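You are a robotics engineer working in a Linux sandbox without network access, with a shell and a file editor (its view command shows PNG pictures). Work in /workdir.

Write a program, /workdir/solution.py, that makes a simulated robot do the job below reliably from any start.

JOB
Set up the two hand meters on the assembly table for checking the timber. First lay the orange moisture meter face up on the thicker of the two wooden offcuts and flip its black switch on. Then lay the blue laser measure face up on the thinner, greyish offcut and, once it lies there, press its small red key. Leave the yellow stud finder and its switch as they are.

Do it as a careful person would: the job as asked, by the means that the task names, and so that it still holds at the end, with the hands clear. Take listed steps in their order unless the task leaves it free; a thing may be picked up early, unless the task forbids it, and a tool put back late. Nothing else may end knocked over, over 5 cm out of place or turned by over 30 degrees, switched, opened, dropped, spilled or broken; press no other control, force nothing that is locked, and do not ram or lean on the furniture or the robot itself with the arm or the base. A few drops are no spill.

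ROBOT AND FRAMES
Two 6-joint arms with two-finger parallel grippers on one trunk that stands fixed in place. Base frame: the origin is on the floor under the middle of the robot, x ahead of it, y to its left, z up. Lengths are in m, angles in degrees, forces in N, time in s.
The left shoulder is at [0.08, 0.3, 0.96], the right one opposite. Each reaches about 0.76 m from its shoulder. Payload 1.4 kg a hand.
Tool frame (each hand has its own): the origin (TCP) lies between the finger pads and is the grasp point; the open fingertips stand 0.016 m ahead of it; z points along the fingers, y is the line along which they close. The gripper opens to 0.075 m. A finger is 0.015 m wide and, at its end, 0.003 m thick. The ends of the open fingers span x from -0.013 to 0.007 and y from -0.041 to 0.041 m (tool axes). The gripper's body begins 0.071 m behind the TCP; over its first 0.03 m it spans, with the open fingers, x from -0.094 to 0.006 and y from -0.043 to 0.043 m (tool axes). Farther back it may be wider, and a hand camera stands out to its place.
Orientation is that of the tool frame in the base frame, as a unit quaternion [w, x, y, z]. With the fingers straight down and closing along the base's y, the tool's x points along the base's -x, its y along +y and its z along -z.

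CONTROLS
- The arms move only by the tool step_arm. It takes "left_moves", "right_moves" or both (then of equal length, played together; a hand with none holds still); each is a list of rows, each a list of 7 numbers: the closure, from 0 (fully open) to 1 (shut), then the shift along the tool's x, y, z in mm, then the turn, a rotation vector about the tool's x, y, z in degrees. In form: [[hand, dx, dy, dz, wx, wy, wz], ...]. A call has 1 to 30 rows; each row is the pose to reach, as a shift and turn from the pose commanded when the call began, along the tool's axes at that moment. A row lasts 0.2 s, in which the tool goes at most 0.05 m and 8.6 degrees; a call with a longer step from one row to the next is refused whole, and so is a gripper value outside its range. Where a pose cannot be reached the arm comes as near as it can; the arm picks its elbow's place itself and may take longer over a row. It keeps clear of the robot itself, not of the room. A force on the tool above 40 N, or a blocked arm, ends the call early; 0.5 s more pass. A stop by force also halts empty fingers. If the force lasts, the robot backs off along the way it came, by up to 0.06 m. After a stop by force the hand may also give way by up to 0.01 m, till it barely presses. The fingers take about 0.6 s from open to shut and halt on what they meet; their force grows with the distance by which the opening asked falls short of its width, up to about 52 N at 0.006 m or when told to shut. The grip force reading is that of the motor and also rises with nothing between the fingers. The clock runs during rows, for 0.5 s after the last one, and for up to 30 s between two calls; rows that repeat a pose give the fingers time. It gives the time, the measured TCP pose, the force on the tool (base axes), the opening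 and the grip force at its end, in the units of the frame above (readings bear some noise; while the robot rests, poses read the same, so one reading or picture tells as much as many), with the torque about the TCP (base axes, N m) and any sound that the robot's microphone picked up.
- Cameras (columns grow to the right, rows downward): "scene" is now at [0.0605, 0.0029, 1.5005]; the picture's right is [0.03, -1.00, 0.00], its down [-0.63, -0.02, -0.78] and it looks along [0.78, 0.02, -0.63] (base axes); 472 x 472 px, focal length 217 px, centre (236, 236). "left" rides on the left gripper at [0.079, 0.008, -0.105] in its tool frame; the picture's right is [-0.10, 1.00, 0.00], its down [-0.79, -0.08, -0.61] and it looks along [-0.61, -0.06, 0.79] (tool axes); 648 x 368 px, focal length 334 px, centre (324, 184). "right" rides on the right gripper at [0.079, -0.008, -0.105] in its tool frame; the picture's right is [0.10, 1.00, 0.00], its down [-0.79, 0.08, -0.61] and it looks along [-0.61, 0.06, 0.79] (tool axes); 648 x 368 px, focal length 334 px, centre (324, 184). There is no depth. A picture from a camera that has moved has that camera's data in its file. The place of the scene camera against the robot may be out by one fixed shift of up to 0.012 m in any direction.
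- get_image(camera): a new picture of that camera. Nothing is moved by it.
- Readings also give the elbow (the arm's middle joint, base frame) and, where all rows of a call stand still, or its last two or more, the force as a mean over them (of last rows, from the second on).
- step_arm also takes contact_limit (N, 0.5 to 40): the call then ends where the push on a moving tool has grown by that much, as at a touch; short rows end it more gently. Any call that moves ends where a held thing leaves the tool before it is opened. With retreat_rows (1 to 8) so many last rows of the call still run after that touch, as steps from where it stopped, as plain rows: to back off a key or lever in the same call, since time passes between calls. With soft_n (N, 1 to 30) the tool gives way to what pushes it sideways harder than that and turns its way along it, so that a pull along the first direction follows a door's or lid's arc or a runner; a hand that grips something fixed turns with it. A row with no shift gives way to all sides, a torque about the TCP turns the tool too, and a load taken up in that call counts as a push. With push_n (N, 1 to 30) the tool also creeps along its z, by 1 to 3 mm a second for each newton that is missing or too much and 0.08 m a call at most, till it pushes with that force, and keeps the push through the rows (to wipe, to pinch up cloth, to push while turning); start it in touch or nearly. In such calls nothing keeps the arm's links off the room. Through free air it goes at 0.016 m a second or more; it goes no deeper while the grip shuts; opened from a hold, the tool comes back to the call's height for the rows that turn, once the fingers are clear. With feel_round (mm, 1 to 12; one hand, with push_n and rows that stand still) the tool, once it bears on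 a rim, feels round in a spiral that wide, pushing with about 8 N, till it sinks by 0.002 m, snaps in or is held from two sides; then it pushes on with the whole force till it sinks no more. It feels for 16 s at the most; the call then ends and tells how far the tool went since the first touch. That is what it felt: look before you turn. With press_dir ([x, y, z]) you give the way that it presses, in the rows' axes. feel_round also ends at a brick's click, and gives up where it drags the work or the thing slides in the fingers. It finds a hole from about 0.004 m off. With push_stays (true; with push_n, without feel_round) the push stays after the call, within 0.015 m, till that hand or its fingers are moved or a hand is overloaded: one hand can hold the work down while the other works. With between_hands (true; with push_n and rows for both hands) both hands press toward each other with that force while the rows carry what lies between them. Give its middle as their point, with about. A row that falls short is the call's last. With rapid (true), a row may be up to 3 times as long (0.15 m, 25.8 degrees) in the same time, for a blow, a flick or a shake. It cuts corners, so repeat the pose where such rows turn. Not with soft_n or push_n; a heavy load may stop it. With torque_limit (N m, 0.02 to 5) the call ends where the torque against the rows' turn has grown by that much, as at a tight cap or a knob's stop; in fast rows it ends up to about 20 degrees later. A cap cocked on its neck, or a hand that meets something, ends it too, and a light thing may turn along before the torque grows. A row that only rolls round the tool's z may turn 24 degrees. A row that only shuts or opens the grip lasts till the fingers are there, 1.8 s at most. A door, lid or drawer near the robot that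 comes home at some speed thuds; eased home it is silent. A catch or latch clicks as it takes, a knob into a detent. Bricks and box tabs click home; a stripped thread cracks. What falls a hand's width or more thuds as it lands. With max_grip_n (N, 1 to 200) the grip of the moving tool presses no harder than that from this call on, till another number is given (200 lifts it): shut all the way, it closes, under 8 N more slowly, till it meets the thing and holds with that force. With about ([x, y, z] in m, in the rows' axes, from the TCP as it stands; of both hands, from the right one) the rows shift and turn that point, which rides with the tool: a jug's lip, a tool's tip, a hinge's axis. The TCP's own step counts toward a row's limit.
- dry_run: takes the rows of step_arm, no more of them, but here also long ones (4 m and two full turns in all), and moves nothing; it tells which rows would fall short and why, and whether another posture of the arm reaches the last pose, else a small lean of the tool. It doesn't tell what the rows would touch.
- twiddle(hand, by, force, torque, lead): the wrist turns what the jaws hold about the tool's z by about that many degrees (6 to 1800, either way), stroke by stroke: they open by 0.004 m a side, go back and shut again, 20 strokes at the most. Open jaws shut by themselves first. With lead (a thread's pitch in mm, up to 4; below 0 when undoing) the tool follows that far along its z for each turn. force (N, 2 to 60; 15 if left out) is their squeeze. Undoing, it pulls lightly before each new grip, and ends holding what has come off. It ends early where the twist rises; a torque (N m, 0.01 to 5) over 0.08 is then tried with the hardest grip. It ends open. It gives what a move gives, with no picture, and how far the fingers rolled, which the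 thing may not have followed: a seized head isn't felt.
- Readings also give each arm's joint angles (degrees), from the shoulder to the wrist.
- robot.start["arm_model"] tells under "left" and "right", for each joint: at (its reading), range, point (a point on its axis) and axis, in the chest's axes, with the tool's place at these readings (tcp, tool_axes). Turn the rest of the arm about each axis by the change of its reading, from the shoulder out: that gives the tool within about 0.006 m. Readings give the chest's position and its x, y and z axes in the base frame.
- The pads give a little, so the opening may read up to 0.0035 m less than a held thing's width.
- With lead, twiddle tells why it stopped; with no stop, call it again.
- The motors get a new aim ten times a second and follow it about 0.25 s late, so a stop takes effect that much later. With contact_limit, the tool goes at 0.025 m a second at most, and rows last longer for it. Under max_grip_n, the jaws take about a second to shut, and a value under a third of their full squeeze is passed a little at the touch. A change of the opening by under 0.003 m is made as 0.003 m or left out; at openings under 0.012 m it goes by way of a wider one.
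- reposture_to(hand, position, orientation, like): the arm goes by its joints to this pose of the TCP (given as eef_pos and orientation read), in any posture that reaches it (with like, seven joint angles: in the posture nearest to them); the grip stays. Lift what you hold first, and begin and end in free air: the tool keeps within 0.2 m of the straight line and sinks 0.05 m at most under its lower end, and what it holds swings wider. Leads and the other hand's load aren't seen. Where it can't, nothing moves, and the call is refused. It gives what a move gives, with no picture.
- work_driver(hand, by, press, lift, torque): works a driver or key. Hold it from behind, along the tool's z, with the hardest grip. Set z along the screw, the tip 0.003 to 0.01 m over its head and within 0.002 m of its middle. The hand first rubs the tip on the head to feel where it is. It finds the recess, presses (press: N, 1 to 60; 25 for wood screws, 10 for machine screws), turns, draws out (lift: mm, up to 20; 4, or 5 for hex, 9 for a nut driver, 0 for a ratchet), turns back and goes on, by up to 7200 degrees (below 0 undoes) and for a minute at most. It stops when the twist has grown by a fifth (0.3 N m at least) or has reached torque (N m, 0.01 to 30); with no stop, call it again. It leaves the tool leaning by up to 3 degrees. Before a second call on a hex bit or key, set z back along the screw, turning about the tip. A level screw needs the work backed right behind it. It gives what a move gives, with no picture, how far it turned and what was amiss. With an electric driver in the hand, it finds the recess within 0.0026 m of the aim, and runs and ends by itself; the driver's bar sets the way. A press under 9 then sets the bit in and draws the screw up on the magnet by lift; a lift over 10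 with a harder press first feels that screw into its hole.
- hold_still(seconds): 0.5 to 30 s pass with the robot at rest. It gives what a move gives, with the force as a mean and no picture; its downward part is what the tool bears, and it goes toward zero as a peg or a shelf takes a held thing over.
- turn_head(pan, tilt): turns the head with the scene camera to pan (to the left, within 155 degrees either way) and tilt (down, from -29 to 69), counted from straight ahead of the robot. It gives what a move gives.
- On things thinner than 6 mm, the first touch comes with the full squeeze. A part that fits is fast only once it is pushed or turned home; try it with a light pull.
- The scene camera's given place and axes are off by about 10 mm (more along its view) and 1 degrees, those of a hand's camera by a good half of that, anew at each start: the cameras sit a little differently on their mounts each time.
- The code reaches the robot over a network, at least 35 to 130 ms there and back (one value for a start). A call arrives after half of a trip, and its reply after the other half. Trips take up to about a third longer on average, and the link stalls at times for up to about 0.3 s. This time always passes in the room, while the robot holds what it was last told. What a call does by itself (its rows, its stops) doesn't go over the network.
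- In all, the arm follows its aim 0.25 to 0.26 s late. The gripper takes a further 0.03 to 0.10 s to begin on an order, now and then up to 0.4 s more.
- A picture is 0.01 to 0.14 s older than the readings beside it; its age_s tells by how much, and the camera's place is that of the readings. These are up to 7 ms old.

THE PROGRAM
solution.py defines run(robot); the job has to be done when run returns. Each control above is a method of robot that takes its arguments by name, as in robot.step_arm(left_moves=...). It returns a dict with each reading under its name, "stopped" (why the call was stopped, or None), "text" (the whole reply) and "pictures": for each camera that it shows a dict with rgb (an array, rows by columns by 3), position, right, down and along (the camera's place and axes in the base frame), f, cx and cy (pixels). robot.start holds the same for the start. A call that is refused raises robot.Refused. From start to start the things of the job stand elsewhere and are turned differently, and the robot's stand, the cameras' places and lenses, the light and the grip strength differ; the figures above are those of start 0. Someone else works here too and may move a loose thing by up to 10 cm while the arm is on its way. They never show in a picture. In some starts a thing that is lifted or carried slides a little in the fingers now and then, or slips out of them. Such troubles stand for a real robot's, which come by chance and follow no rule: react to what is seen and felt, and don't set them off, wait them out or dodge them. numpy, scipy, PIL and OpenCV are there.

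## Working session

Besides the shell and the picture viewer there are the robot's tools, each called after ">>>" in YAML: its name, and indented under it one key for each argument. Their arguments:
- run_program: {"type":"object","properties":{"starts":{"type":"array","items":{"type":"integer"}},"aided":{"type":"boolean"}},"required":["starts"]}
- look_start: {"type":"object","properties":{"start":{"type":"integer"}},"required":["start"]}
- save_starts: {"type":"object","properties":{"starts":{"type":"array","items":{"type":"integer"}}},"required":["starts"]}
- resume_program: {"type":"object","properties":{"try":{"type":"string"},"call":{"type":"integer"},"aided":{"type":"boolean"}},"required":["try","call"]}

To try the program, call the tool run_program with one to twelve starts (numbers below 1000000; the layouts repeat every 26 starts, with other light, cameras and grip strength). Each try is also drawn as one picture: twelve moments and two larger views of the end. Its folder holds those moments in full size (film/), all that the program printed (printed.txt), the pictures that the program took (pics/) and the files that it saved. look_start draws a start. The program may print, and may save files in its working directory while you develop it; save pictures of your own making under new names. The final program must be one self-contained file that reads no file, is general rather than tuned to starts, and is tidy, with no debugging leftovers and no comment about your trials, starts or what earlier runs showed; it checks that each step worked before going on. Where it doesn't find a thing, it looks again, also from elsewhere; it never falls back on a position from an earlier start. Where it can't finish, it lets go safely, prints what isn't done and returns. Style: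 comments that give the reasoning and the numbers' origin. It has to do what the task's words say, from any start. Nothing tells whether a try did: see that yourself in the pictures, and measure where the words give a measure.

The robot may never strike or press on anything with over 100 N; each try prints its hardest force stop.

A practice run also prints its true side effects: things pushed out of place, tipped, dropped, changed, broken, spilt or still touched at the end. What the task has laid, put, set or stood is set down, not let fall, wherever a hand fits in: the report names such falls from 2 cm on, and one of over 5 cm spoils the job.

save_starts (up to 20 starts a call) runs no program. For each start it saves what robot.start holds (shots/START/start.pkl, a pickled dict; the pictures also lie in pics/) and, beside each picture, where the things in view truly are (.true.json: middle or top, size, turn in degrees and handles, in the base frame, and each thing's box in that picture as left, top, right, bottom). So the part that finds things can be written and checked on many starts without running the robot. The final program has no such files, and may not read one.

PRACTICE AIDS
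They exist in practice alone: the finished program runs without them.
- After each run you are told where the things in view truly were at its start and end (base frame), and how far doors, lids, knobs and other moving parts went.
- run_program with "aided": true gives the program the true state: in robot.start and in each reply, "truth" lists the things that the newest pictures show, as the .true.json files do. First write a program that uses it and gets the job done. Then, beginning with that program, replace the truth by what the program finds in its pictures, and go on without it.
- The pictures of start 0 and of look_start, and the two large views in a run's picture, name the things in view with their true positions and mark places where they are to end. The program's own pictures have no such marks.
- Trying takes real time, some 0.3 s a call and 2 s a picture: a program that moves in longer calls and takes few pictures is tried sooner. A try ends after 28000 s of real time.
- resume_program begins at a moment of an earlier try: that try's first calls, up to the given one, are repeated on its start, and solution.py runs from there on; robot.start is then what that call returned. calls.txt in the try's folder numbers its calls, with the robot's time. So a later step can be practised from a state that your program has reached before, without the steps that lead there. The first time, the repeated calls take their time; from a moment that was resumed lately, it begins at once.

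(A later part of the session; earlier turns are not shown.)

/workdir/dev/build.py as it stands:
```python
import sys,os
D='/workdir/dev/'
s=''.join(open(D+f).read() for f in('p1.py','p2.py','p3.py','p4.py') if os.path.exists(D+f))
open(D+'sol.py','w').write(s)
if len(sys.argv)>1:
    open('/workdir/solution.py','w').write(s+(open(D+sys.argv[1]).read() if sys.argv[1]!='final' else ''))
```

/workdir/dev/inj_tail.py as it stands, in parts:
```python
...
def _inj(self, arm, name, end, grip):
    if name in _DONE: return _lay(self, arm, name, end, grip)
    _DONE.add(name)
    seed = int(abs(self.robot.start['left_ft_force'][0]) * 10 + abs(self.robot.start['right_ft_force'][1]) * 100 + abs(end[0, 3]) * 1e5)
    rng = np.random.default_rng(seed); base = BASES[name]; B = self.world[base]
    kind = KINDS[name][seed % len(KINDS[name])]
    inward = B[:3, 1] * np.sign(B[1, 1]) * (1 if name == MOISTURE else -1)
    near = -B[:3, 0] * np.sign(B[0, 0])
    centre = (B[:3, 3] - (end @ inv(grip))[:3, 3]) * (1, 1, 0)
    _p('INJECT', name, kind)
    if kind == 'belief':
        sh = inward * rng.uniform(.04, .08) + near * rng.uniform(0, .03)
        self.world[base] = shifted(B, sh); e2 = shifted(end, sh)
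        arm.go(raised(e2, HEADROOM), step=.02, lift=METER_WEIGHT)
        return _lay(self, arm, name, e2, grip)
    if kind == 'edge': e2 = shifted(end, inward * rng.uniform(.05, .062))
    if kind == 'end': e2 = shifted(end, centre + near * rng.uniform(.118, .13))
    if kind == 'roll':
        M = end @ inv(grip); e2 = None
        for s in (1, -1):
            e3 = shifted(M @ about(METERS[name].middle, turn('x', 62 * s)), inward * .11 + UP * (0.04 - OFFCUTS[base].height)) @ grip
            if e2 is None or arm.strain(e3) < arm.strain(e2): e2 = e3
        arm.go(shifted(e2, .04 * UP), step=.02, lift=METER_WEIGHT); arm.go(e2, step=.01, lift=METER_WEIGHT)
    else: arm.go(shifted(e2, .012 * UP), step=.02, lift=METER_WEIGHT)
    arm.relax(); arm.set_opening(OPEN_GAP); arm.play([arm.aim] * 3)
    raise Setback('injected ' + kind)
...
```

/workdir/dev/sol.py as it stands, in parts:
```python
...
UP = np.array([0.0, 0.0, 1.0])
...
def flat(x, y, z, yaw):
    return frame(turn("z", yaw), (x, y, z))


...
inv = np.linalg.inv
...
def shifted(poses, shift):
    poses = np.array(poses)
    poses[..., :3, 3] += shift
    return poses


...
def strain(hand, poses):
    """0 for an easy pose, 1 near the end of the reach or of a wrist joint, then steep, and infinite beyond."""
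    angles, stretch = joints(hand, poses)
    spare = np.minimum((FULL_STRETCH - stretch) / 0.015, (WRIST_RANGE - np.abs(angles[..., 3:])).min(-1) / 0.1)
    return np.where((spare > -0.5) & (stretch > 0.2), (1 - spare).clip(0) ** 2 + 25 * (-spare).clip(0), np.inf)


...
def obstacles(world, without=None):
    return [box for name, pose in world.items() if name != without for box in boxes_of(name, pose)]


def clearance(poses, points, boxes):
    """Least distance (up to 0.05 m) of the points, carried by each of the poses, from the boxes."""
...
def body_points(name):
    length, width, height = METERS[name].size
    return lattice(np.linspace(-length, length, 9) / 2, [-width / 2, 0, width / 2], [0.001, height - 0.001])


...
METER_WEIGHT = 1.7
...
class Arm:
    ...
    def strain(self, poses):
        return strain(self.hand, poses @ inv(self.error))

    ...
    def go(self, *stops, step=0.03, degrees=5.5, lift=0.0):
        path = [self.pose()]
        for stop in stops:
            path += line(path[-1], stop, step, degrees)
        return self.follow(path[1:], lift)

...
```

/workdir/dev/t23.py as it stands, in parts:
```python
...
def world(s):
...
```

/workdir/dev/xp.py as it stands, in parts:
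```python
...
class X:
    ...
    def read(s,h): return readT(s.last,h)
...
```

>>> run_program:
  starts: [231,232,233]
  aided: true

```text
start 231: the program ran to its end; ended at 196 s after 105 calls; force stops 0; side effects: damp meter tipped; damp meter on the floor; picture: runs/027_start231/film.png
truly, at the start (base frame, m): moisture meter middle [0.57, 0.024, 0.914], turned -135.0 degrees; stud offcut middle [0.531, -0.109, 0.919], turned 177.0 degrees; laser measure middle [0.578, 0.172, 0.914], turned -64.0 degrees; floor plank offcut middle [0.585, 0.313, 0.91], turned -170.0 degrees; stud finder middle [0.702, -0.036, 0.915], turned 171.0 degrees; smoke detector middle [0.61, -0.262, 0.918], turned -90.0 degrees; smoke detector battery cover middle [0.634, -0.262, 0.939], turned to -0.0 degrees (shut 0.0, open 110.0); dry cell middle [0.557, -0.216, 0.681], turned -89.0 degrees; dust cloth middle [0.624, 0.499, 0.902], its own corners [[0.494, 0.616, 0.901], [0.505, 0.377, 0.902], [0.747, 0.387, 0.901], [0.735, 0.622, 0.901]], 100% lying open; dry cell middle [0.558, -0.143, 0.681], turned -87.0 degrees; batteries drawer middle [0.654, -0.25, 0.7], slid to 0.0 (shut 0.0, open 0.34); dry cell middle [0.558, -0.073, 0.681], turned -86.0 degrees; magnetic catch middle [0.572, 0.644, 0.68], turned -96.0 degrees
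truly, at the end (base frame, m): stud offcut middle [0.531, -0.109, 0.919], turned 178.0 degrees; laser measure middle [0.578, 0.172, 0.914], turned -64.0 degrees; floor plank offcut middle [0.585, 0.313, 0.91], turned -170.0 degrees; laser measure m button middle [0.567, 0.167, 0.932], slid to -0.0 (shut 0.0, open 0.004); stud finder middle [0.702, -0.036, 0.915], turned 171.0 degrees; nine volt battery middle [0.571, -0.531, 0.908], turned -70.0 degrees; dust cloth middle [0.624, 0.499, 0.902], its own corners [[0.494, 0.616, 0.901], [0.505, 0.377, 0.902], [0.747, 0.387, 0.901], [0.735, 0.622, 0.901]], 100% lying open; smoke detector test button middle [0.578, -0.262, 0.94], slid to -0.0 (shut 0.0, open 0.004); smoke detector middle [0.61, -0.262, 0.918], turned -90.0 degrees; wire nut middle [0.537, -0.375, 0.687], turned -104.0 degrees
truly, parts that move: smoke detector battery cover turns from 0 (shut) to 110 (open) degrees: -0 at the start, -0 to -0 on the way, -0 at the end; batteries drawer slides from 0 (shut) to 340 (open) mm: 0 at the start, 0 to 0 on the way, 0 at the end; moisture meter switch turns from 0 (shut) to 50 (open) degrees: -0 at the start, -0 to 10.4 on the way, 10.3 at the end; laser measure m button slides from 0 (shut) to 4 (open) mm: -0 at the start, -0 to -0 on the way, -0 at the end; stud finder switch turns from 0 (shut) to 50 (open) degrees: -0 at the start, -0 to -0 on the way, -0 at the end; bulb test board switch turns from 0 (shut) to 50 (open) degrees: -0 at the start, -0 to -0 on the way, -0 at the end; smoke detector test button slides from 0 (shut) to 4 (open) mm: -0 at the start, -0 to -0 on the way, -0 at the end
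Setback: injected end.
Setback: the moisture meter is not in sight.
Setback: the moisture meter is not in sight.
Setback: the moisture meter is not in sight.
Setback: the moisture meter is not in sight.
Setback: the moisture meter is not in sight.
While stopping: the moisture meter is not in sight.
Not done: the moisture meter is not set up on the thick offcut.
Not done: the laser measure is not set up on the thin offcut.

start 232: the program ran to its end; ended at 204 s after 107 calls; force stops 0; side effects: damp meter tipped; damp meter on the floor; damp meter was dropped, not set down; picture: runs/027_start232/film.png
truly, at the start (base frame, m): moisture meter middle [0.573, 0.022, 0.914], turned -83.0 degrees; stud offcut middle [0.58, -0.077, 0.919], turned 0.0 degrees; laser measure middle [0.607, 0.151, 0.914], turned -44.0 degrees; floor plank offcut middle [0.592, 0.387, 0.91], turned -7.0 degrees; stud finder middle [0.71, 0.113, 0.915], turned 0.0 degrees; smoke detector test button middle [0.578, -0.227, 0.94], slid to -0.0 (shut 0.0, open 0.004); smoke detector middle [0.61, -0.227, 0.918], turned -90.0 degrees; smoke detector battery cover middle [0.634, -0.227, 0.939], turned to -0.0 degrees (shut 0.0, open 110.0); dry cell middle [0.557, -0.116, 0.681], turned -89.0 degrees; batteries drawer middle [0.654, -0.15, 0.7], slid to 0.0 (shut 0.0, open 0.34); dry cell middle [0.558, -0.043, 0.681], turned -87.0 degrees; dry cell middle [0.558, 0.027, 0.681], turned -86.0 degrees; dust cloth middle [0.624, 0.599, 0.902], its own corners [[0.494, 0.716, 0.901], [0.505, 0.477, 0.902], [0.747, 0.487, 0.901], [0.735, 0.722, 0.901]], 100% lying open; work gloves middle [0.723, -0.551, 0.913], turned -2.0 degrees
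truly, at the end (base frame, m): stud offcut middle [0.58, -0.077, 0.919], turned 0.0 degrees; laser measure middle [0.607, 0.151, 0.914], turned -44.0 degrees; floor plank offcut middle [0.592, 0.387, 0.91], turned -7.0 degrees; laser measure m button middle [0.599, 0.142, 0.932], slid to -0.0 (shut 0.0, open 0.004); stud finder middle [0.71, 0.113, 0.915], turned 0.0 degrees; nine volt battery middle [0.571, -0.431, 0.908], turned -70.0 degrees; dust cloth middle [0.624, 0.599, 0.902], its own corners [[0.494, 0.716, 0.901], [0.505, 0.477, 0.902], [0.747, 0.487, 0.901], [0.735, 0.722, 0.901]], 100% lying open; smoke detector test button middle [0.578, -0.227, 0.94], slid to -0.0 (shut 0.0, open 0.004); smoke detector middle [0.61, -0.227, 0.918], turned -90.0 degrees
truly, parts that move: smoke detector test button slides from 0 (shut) to 4 (open) mm: -0 at the start, -0 to -0 on the way, -0 at the end; smoke detector battery cover turns from 0 (shut) to 110 (open) degrees: -0 at the start, -0 to -0 on the way, -0 at the end; batteries drawer slides from 0 (shut) to 340 (open) mm: 0 at the start, 0 to 0 on the way, 0 at the end; laser measure m button slides from 0 (shut) to 4 (open) mm: -0 at the start, -0 to -0 on the way, -0 at the end; moisture meter switch turns from 0 (shut) to 50 (open) degrees: -0 at the start, -0 to 2.2 on the way, 2.2 at the end; stud finder switch turns from 0 (shut) to 50 (open) degrees: -0 at the start, -0 to -0 on the way, -0 at the end; bulb test board switch turns from 0 (shut) to 50 (open) degrees: -0 at the start, -0 to -0 on the way, -0 at the end
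Setback: injected end.
Setback: the moisture meter is not in sight.
Setback: the moisture meter is not in sight.
Setback: the moisture meter is not in sight.
Setback: the moisture meter is not in sight.
Setback: the moisture meter is not in sight.
While stopping: the moisture meter is not in sight.
Not done: the moisture meter is not set up on the thick offcut.
Not done: the laser measure is not set up on the thin offcut.

start 233: the program ran to its end; ended at 196 s after 102 calls; force stops 0; side effects: damp meter tipped; damp meter on the floor; damp meter was dropped, not set down; picture: runs/027_start233/film.png
truly, at the start (base frame, m): moisture meter middle [0.555, -0.021, 0.914], turned -100.0 degrees; stud offcut middle [0.596, -0.144, 0.919], turned 2.0 degrees; laser measure middle [0.508, 0.09, 0.914], turned 58.0 degrees; floor plank offcut middle [0.569, 0.257, 0.91], turned 3.0 degrees; stud finder middle [0.702, 0.068, 0.915], turned -156.0 degrees; smoke detector test button middle [0.578, -0.302, 0.94], slid to -0.0 (shut 0.0, open 0.004); smoke detector middle [0.61, -0.302, 0.918], turned -90.0 degrees; smoke detector battery cover middle [0.634, -0.302, 0.939], turned to -0.0 degrees (shut 0.0, open 110.0); wire nut middle [0.537, -0.375, 0.687], turned -104.0 degrees; dry cell middle [0.557, -0.216, 0.681], turned -89.0 degrees; dust cloth middle [0.624, 0.499, 0.902], its own corners [[0.494, 0.616, 0.901], [0.505, 0.377, 0.902], [0.747, 0.387, 0.901], [0.735, 0.622, 0.901]], 100% lying open; dry cell middle [0.558, -0.143, 0.681], turned -87.0 degrees; batteries drawer middle [0.654, -0.25, 0.7], slid to 0.0 (shut 0.0, open 0.34); dry cell middle [0.558, -0.073, 0.681], turned -86.0 degrees; magnetic catch middle [0.572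, 0.644, 0.68], turned -96.0 degrees
truly, at the end (base frame, m): moisture meter middle [0.587, -0.494, 0.024], turned -88.0 degrees; stud offcut middle [0.596, -0.144, 0.919], turned 2.0 degrees; laser measure middle [0.508, 0.09, 0.914], turned 58.0 degrees; floor plank offcut middle [0.569, 0.257, 0.91], turned 3.0 degrees; laser measure m button middle [0.518, 0.084, 0.932], slid to -0.0 (shut 0.0, open 0.004); stud finder middle [0.702, 0.068, 0.915], turned -156.0 degrees; nine volt battery middle [0.571, -0.531, 0.908], turned -70.0 degrees; smoke detector test button middle [0.578, -0.302, 0.94], slid to -0.0 (shut 0.0, open 0.004); dust cloth middle [0.624, 0.499, 0.902], its own corners [[0.494, 0.616, 0.901], [0.505, 0.377, 0.902], [0.747, 0.387, 0.901], [0.735, 0.622, 0.901]], 100% lying open; smoke detector middle [0.61, -0.302, 0.918], turned -90.0 degrees; smoke detector battery cover middle [0.634, -0.302, 0.939], turned to -0.0 degrees (shut 0.0, open 110.0); wire nut middle [0.537, -0.375, 0.687], turned -104.0 degrees; wire nut middle [0.536, -0.337, 0.687], turned -73.0 degrees
truly, parts that move: smoke detector test button slides from 0 (shut) to 4 (open) mm: -0 at the start, -0 to -0 on the way, -0 at the end; smoke detector battery cover turns from 0 (shut) to 110 (open) degrees: -0 at the start, -0 to -0 on the way, -0 at the end; batteries drawer slides from 0 (shut) to 340 (open) mm: 0 at the start, 0 to 0 on the way, 0 at the end; moisture meter switch turns from 0 (shut) to 50 (open) degrees: -0 at the start, -0 to -0 on the way, 0 at the end; laser measure m button slides from 0 (shut) to 4 (open) mm: -0 at the start, -0 to -0 on the way, -0 at the end; stud finder switch turns from 0 (shut) to 50 (open) degrees: -0 at the start, -0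 to -0 on the way, -0 at the end; bulb test board switch turns from 0 (shut) to 50 (open) degrees: -0 at the start, -0 to -0 on the way, -0 at the end
Setback: the moisture meter has been moved.
Setback: injected end.
Setback: the moisture meter is not in sight.
Setback: the moisture meter is not in sight.
Setback: the moisture meter is not in sight.
Setback: the moisture meter is not in sight.
While stopping: the moisture meter is not in sight.
Not done: the moisture meter is not set up on the thick offcut.
Not done: the laser measure is not set up on the thin offcut.
```

```bash
cd /workdir/dev && python3 - <<'E'
s=open('inj_tail.py').read()
s=s.replace("    if kind == 'roll':","""    if kind == 'lean':
        M = end @ inv(grip); sh = inward * rng.uniform(.053, .066)
        e2 = min((shifted(M @ flat(0, 0, 0, a), sh) @ grip for a in (-90, -70, -50, 50, 70, 90)), key=lambda e: arm.strain(e).clip(max=99) + 50 * (clearance(e @ inv(grip), body_points(name), obstacles({k: shifted(v, .03 * UP) for k, v in self.world.items() if k not in (name, base)})) < .005))
        arm.go(shifted(e2, .025 * UP), step=.02, lift=METER_WEIGHT); arm.go(shifted(e2, .003 * UP), step=.005, lift=METER_WEIGHT)
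    elif kind == 'roll':""")
open('inj_tail.py','w').write(s)
E
(cat dbg.py; echo "KINDS={MOISTURE:['lean'],LASER:['lean']}"; cat inj_tail.py) > inj.py; python3 build.py inj.py
```

```text
(no output)
```

>>> run_program:
  starts: [231,232,233]
  aided: true

```text
start 231: the program ran to its end; ended at 264 s after 135 calls; force stops 0; side effects: none; picture: runs/028_start231/film.png
truly, at the start (base frame, m): moisture meter middle [0.57, 0.024, 0.914], turned -135.0 degrees; stud offcut middle [0.531, -0.109, 0.919], turned 177.0 degrees; laser measure middle [0.578, 0.172, 0.914], turned -64.0 degrees; floor plank offcut middle [0.585, 0.313, 0.91], turned -170.0 degrees; stud finder middle [0.702, -0.036, 0.915], turned 171.0 degrees; smoke detector middle [0.61, -0.262, 0.918], turned -90.0 degrees; smoke detector battery cover middle [0.634, -0.262, 0.939], turned to -0.0 degrees (shut 0.0, open 110.0); dry cell middle [0.557, -0.216, 0.681], turned -89.0 degrees; dust cloth middle [0.624, 0.499, 0.902], its own corners [[0.494, 0.616, 0.901], [0.505, 0.377, 0.902], [0.747, 0.387, 0.901], [0.735, 0.622, 0.901]], 100% lying open; dry cell middle [0.558, -0.143, 0.681], turned -87.0 degrees; batteries drawer middle [0.654, -0.25, 0.7], slid to 0.0 (shut 0.0, open 0.34); dry cell middle [0.558, -0.073, 0.681], turned -86.0 degrees; magnetic catch middle [0.572, 0.644, 0.68], turned -96.0 degrees
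truly, at the end (base frame, m): moisture meter middle [0.507, -0.125, 0.952], turned -109.0 degrees; stud offcut middle [0.531, -0.109, 0.919], turned 178.0 degrees; moisture meter switch middle [0.486, -0.118, 0.977], turned to 49.9 degrees (shut 0.0, open 50.0); laser measure middle [0.584, 0.313, 0.934], turned -80.0 degrees; floor plank offcut middle [0.585, 0.313, 0.91], turned -170.0 degrees; laser measure m button middle [0.572, 0.311, 0.952], slid to -0.0 (shut 0.0, open 0.004); stud finder middle [0.702, -0.036, 0.915], turned 171.0 degrees; nine volt battery middle [0.571, -0.531, 0.908], turned -70.0 degrees; dust cloth middle [0.624, 0.499, 0.902], its own corners [[0.494, 0.616, 0.901], [0.505, 0.377, 0.902], [0.747, 0.387, 0.901], [0.735, 0.622, 0.901]], 100% lying open; smoke detector middle [0.61, -0.262, 0.918], turned -90.0 degrees
truly, parts that move: smoke detector battery cover turns from 0 (shut) to 110 (open) degrees: -0 at the start, -0 to -0 on the way, -0 at the end; batteries drawer slides from 0 (shut) to 340 (open) mm: 0 at the start, 0 to 0 on the way, 0 at the end; moisture meter switch turns from 0 (shut) to 50 (open) degrees: -0 at the start, -0 to 50 on the way, 49.9 at the end; laser measure m button slides from 0 (shut) to 4 (open) mm: -0 at the start, -0 to 4 on the way, -0 at the end; stud finder switch turns from 0 (shut) to 50 (open) degrees: -0 at the start, -0 to -0 on the way, -0 at the end; bulb test board switch turns from 0 (shut) to 50 (open) degrees: -0 at the start, -0 to -0 on the way, -0 at the end; smoke detector test button slides from 0 (shut) to 4 (open) mm: -0 at the start, -0 to -0 on the way, -0 at the end; tag printer cover turns from 0 (shut) to 90 (open) degrees: -0 at the start, -0 to -0 on the way, -0 at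 the end
Setback: injected lean.
Setback: the laser measure has been moved.
Setback: injected lean.

start 232: the program ran to its end; ended at 204 s after 102 calls; force stops 0; side effects: none; picture: runs/028_start232/film.png
truly, at the start (base frame, m): moisture meter middle [0.573, 0.022, 0.914], turned -83.0 degrees; stud offcut middle [0.58, -0.077, 0.919], turned 0.0 degrees; laser measure middle [0.607, 0.151, 0.914], turned -44.0 degrees; floor plank offcut middle [0.592, 0.387, 0.91], turned -7.0 degrees; stud finder middle [0.71, 0.113, 0.915], turned 0.0 degrees; smoke detector test button middle [0.578, -0.227, 0.94], slid to -0.0 (shut 0.0, open 0.004); smoke detector middle [0.61, -0.227, 0.918], turned -90.0 degrees; smoke detector battery cover middle [0.634, -0.227, 0.939], turned to -0.0 degrees (shut 0.0, open 110.0); dry cell middle [0.557, -0.116, 0.681], turned -89.0 degrees; batteries drawer middle [0.654, -0.15, 0.7], slid to 0.0 (shut 0.0, open 0.34); dry cell middle [0.558, -0.043, 0.681], turned -87.0 degrees; dry cell middle [0.558, 0.027, 0.681], turned -86.0 degrees; dust cloth middle [0.624, 0.599, 0.902], its own corners [[0.494, 0.716, 0.901], [0.505, 0.477, 0.902], [0.747, 0.487, 0.901], [0.735, 0.722, 0.901]], 100% lying open; work gloves middle [0.723, -0.551, 0.913], turned -2.0 degrees
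truly, at the end (base frame, m): moisture meter middle [0.584, -0.076, 0.952], turned -91.0 degrees; stud offcut middle [0.58, -0.079, 0.919], turned 1.0 degrees; moisture meter switch middle [0.562, -0.075, 0.977], turned to 50.0 degrees (shut 0.0, open 50.0); laser measure middle [0.653, 0.398, 0.934], turned -127.0 degrees; floor plank offcut middle [0.592, 0.387, 0.91], turned -8.0 degrees; laser measure m button middle [0.644, 0.406, 0.952], slid to -0.0 (shut 0.0, open 0.004); stud finder middle [0.71, 0.113, 0.915], turned 0.0 degrees; nine volt battery middle [0.571, -0.431, 0.908], turned -70.0 degrees; dust cloth middle [0.624, 0.599, 0.902], its own corners [[0.494, 0.716, 0.901], [0.505, 0.477, 0.902], [0.747, 0.487, 0.901], [0.735, 0.722, 0.901]], 100% lying open; smoke detector test button middle [0.578, -0.227, 0.94], slid to -0.0 (shut 0.0, open 0.004); smoke detector middle [0.61, -0.227, 0.918], turned -90.0 degrees
truly, parts that move: smoke detector test button slides from 0 (shut) to 4 (open) mm: -0 at the start, -0 to -0 on the way, -0 at the end; smoke detector battery cover turns from 0 (shut) to 110 (open) degrees: -0 at the start, -0 to -0 on the way, -0 at the end; batteries drawer slides from 0 (shut) to 340 (open) mm: 0 at the start, 0 to 0 on the way, 0 at the end; laser measure m button slides from 0 (shut) to 4 (open) mm: -0 at the start, -0 to 4 on the way, -0 at the end; moisture meter switch turns from 0 (shut) to 50 (open) degrees: -0 at the start, -0 to 50 on the way, 50 at the end; stud finder switch turns from 0 (shut) to 50 (open) degrees: -0 at the start, -0 to -0 on the way, -0 at the end; bulb test board switch turns from 0 (shut) to 50 (open) degrees: -0 at the start, -0 to -0 on the way, -0 at the end; tag printer cover turns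 from 0 (shut) to 90 (open) degrees: -0 at the start, -0 to -0 on the way, -0 at the end
Setback: injected lean.
Setback: injected lean.

start 233: the program ran to its end; ended at 387 s after 195 calls; force stops 0; side effects: none; picture: runs/028_start233/film.png
truly, at the start (base frame, m): moisture meter middle [0.555, -0.021, 0.914], turned -100.0 degrees; stud offcut middle [0.596, -0.144, 0.919], turned 2.0 degrees; laser measure middle [0.508, 0.09, 0.914], turned 58.0 degrees; floor plank offcut middle [0.569, 0.257, 0.91], turned 3.0 degrees; stud finder middle [0.702, 0.068, 0.915], turned -156.0 degrees; smoke detector test button middle [0.578, -0.302, 0.94], slid to -0.0 (shut 0.0, open 0.004); smoke detector middle [0.61, -0.302, 0.918], turned -90.0 degrees; smoke detector battery cover middle [0.634, -0.302, 0.939], turned to -0.0 degrees (shut 0.0, open 110.0); wire nut middle [0.537, -0.375, 0.687], turned -104.0 degrees; dry cell middle [0.557, -0.216, 0.681], turned -89.0 degrees; dust cloth middle [0.624, 0.499, 0.902], its own corners [[0.494, 0.616, 0.901], [0.505, 0.377, 0.902], [0.747, 0.387, 0.901], [0.735, 0.622, 0.901]], 100% lying open; dry cell middle [0.558, -0.143, 0.681], turned -87.0 degrees; batteries drawer middle [0.654, -0.25, 0.7], slid to 0.0 (shut 0.0, open 0.34); dry cell middle [0.558, -0.073, 0.681], turned -86.0 degrees; magnetic catch middle [0.572, 0.644, 0.68], turned -96.0 degrees
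truly, at the end (base frame, m): moisture meter middle [0.602, -0.145, 0.952], turned -87.0 degrees; stud offcut middle [0.596, -0.144, 0.919], turned 2.0 degrees; moisture meter switch middle [0.58, -0.146, 0.977], turned to 49.7 degrees (shut 0.0, open 50.0); laser measure middle [0.566, 0.256, 0.934], turned 94.0 degrees; floor plank offcut middle [0.569, 0.257, 0.91], turned 3.0 degrees; laser measure m button middle [0.578, 0.257, 0.952], slid to -0.0 (shut 0.0, open 0.004); stud finder middle [0.702, 0.068, 0.915], turned -156.0 degrees; nine volt battery middle [0.571, -0.531, 0.908], turned -70.0 degrees; smoke detector test button middle [0.578, -0.302, 0.94], slid to -0.0 (shut 0.0, open 0.004); dust cloth middle [0.624, 0.499, 0.902], its own corners [[0.494, 0.616, 0.901], [0.505, 0.377, 0.902], [0.747, 0.387, 0.901], [0.735, 0.622, 0.901]], 100% lying open; smoke detector middle [0.61, -0.302, 0.918], turned -90.0 degrees; wire nut middle [0.502, -0.445, 0.687], turned -86.0 degrees; wire nut middle [0.501, -0.339, 0.687], turned -111.0 degrees; smoke detector battery cover middle [0.634, -0.302, 0.939], turned to -0.0 degrees (shut 0.0, open 110.0)
truly, parts that move: smoke detector test button slides from 0 (shut) to 4 (open) mm: -0 at the start, -0 to -0 on the way, -0 at the end; smoke detector battery cover turns from 0 (shut) to 110 (open) degrees: -0 at the start, -0 to -0 on the way, -0 at the end; batteries drawer slides from 0 (shut) to 340 (open) mm: 0 at the start, 0 to 0 on the way, 0 at the end; moisture meter switch turns from 0 (shut) to 50 (open) degrees: -0 at the start, -0 to 50 on the way, 49.7 at the end; laser measure m button slides from 0 (shut) to 4 (open) mm: -0 at the start, -0 to 4 on the way, -0 at the end; stud finder switch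 turns from 0 (shut) to 50 (open) degrees: -0 at the start, -0 to -0 on the way, -0 at the end; bulb test board switch turns from 0 (shut) to 50 (open) degrees: -0 at the start, -0 to -0 on the way, -0 at the end; tag printer print button slides from 0 (shut) to 4 (open) mm: -0 at the start, -0 to -0 on the way, -0 at the end
Setback: injected lean.
Setback: injected lean.
Setback: stopped in row 5 (left hand): the held thing left the tool; the commanded pose is now the measured one.
```

```bash
cd /workdir && for s in 231 232 233; do echo == $s; grep -E "INJECT|SETBACK|    look|plan |CHECK|LEVER|DIGITS|!!" runs/028_start$s/log.txt | sed 's/ E \[.*//; s/  */ /g' | cut -c1-125 | awk '/INJECT/{p=6} p>0{print; p--}'; done
```

```text
== 231
INJECT moisture meter lean
SETBACK #19 injected lean T[0.570 0.024 0.914 y-45 t0] T[0.578 0.172 0.914 y26 t0]
 plan cost 3.0 left grip [-10. 0. 19.] tilt 46 lean 0 skew 0 open 75 goal (0.507 -0.104 0.938 y-13 up 0)
 look (0.522 -0.024 0.923 y-49 up 22) T[0.529 -0.021 0.937 y-54 t21]
 plan cost 5.2 left grip [-20. 0. 19.] tilt 40 lean 0 skew 0 open 75 goal (0.507 -0.104 0.938 y-23 up 0)
 look (0.528 -0.028 0.919 y-50 up 21) T[0.529 -0.021 0.937 y-54 t21]
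INJECT laser measure lean
SETBACK #95 injected lean T[0.507 -0.125 0.952 y-19 t0] T[0.535 0.206 0.914 y24 t0]
 plan cost 1.5 left grip [10. 0. 19.] tilt 34 lean 0 skew 0 open 75 goal (0.583 0.300 0.920 y9 up 0)
 look (0.581 0.224 0.909 y-41 up 11) T[0.581 0.222 0.925 y-41 t11]
 plan cost 1.4 left grip [10. 0. 19.] tilt 34 lean 0 skew 0 open 75 goal (0.583 0.300 0.920 y9 up 0)
 look (0.581 0.227 0.911 y-40 up 13) T[0.581 0.222 0.925 y-41 t11]
== 232
INJECT moisture meter lean
SETBACK #21 injected lean T[0.573 0.022 0.914 y7 t0] T[0.607 0.151 0.914 y46 t0]
 plan cost 6.3 right grip [-10. 0. 19.] tilt 46 lean 0 skew 0 open 62 goal (0.581 -0.080 0.938 y-1 up 0)
 look (0.580 0.019 0.900 y33 up 0) T[0.583 0.024 0.914 y32 t0]
 plan cost 7.4 right grip [-10. 0. 19.] tilt 40 lean 0 skew 9 open 62 goal (0.580 -0.083 0.938 y-1 up 0)
 look (0.578 0.019 0.900 y33 up 0) T[0.583 0.024 0.914 y32 t0]
INJECT laser measure lean
SETBACK #81 injected lean T[0.584 -0.076 0.952 y-1 t0] T[0.607 0.151 0.914 y46 t0]
 look (0.657 0.402 0.920 y-36 up 0) T[0.654 0.398 0.934 y-37 t0]
 look (0.655 0.402 0.920 y-35 up 0) T[0.654 0.398 0.934 y-37 t0]
 look (0.654 0.398 0.920 y-36 up 0) T[0.654 0.398 0.934 y-37 t0]
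 !! 94 None ['heard: click']
== 233
INJECT moisture meter lean
SETBACK #19 injected lean T[0.555 -0.021 0.914 y-10 t0] T[0.508 0.090 0.914 y148 t0]
 plan cost 17.4 right grip [-10. 0. 23.] tilt 34 lean -8 skew 0 open 62 goal (0.572 -0.010 0.900 y30 up 0)
 look (0.583 -0.043 0.950 y-139 up 158) T[0.590 -0.050 0.933 y43 t22]
 plan None
 look (0.588 -0.059 0.926 y40 up 23) T[0.590 -0.050 0.933 y43 t22]
INJECT laser measure lean
SETBACK #142 injected lean T[0.602 -0.145 0.952 y3 t0] T[0.507 0.102 0.914 y152 t0]
 plan cost 1.5 left grip [ 0. 0. 19.] tilt -34 lean 0 skew 0 open 75 goal (0.566 0.257 0.920 y-175 up 0)
 look (0.551 0.170 0.910 y132 up 11) T[0.551 0.165 0.925 y130 t11]
 plan cost 1.3 left grip [ 0. 0. 19.] tilt -34 lean 0 skew 0 open 75 goal (0.566 0.257 0.920 y-175 up 0)
 look (0.551 0.170 0.910 y132 up 11) T[0.551 0.165 0.925 y130 t11]
```

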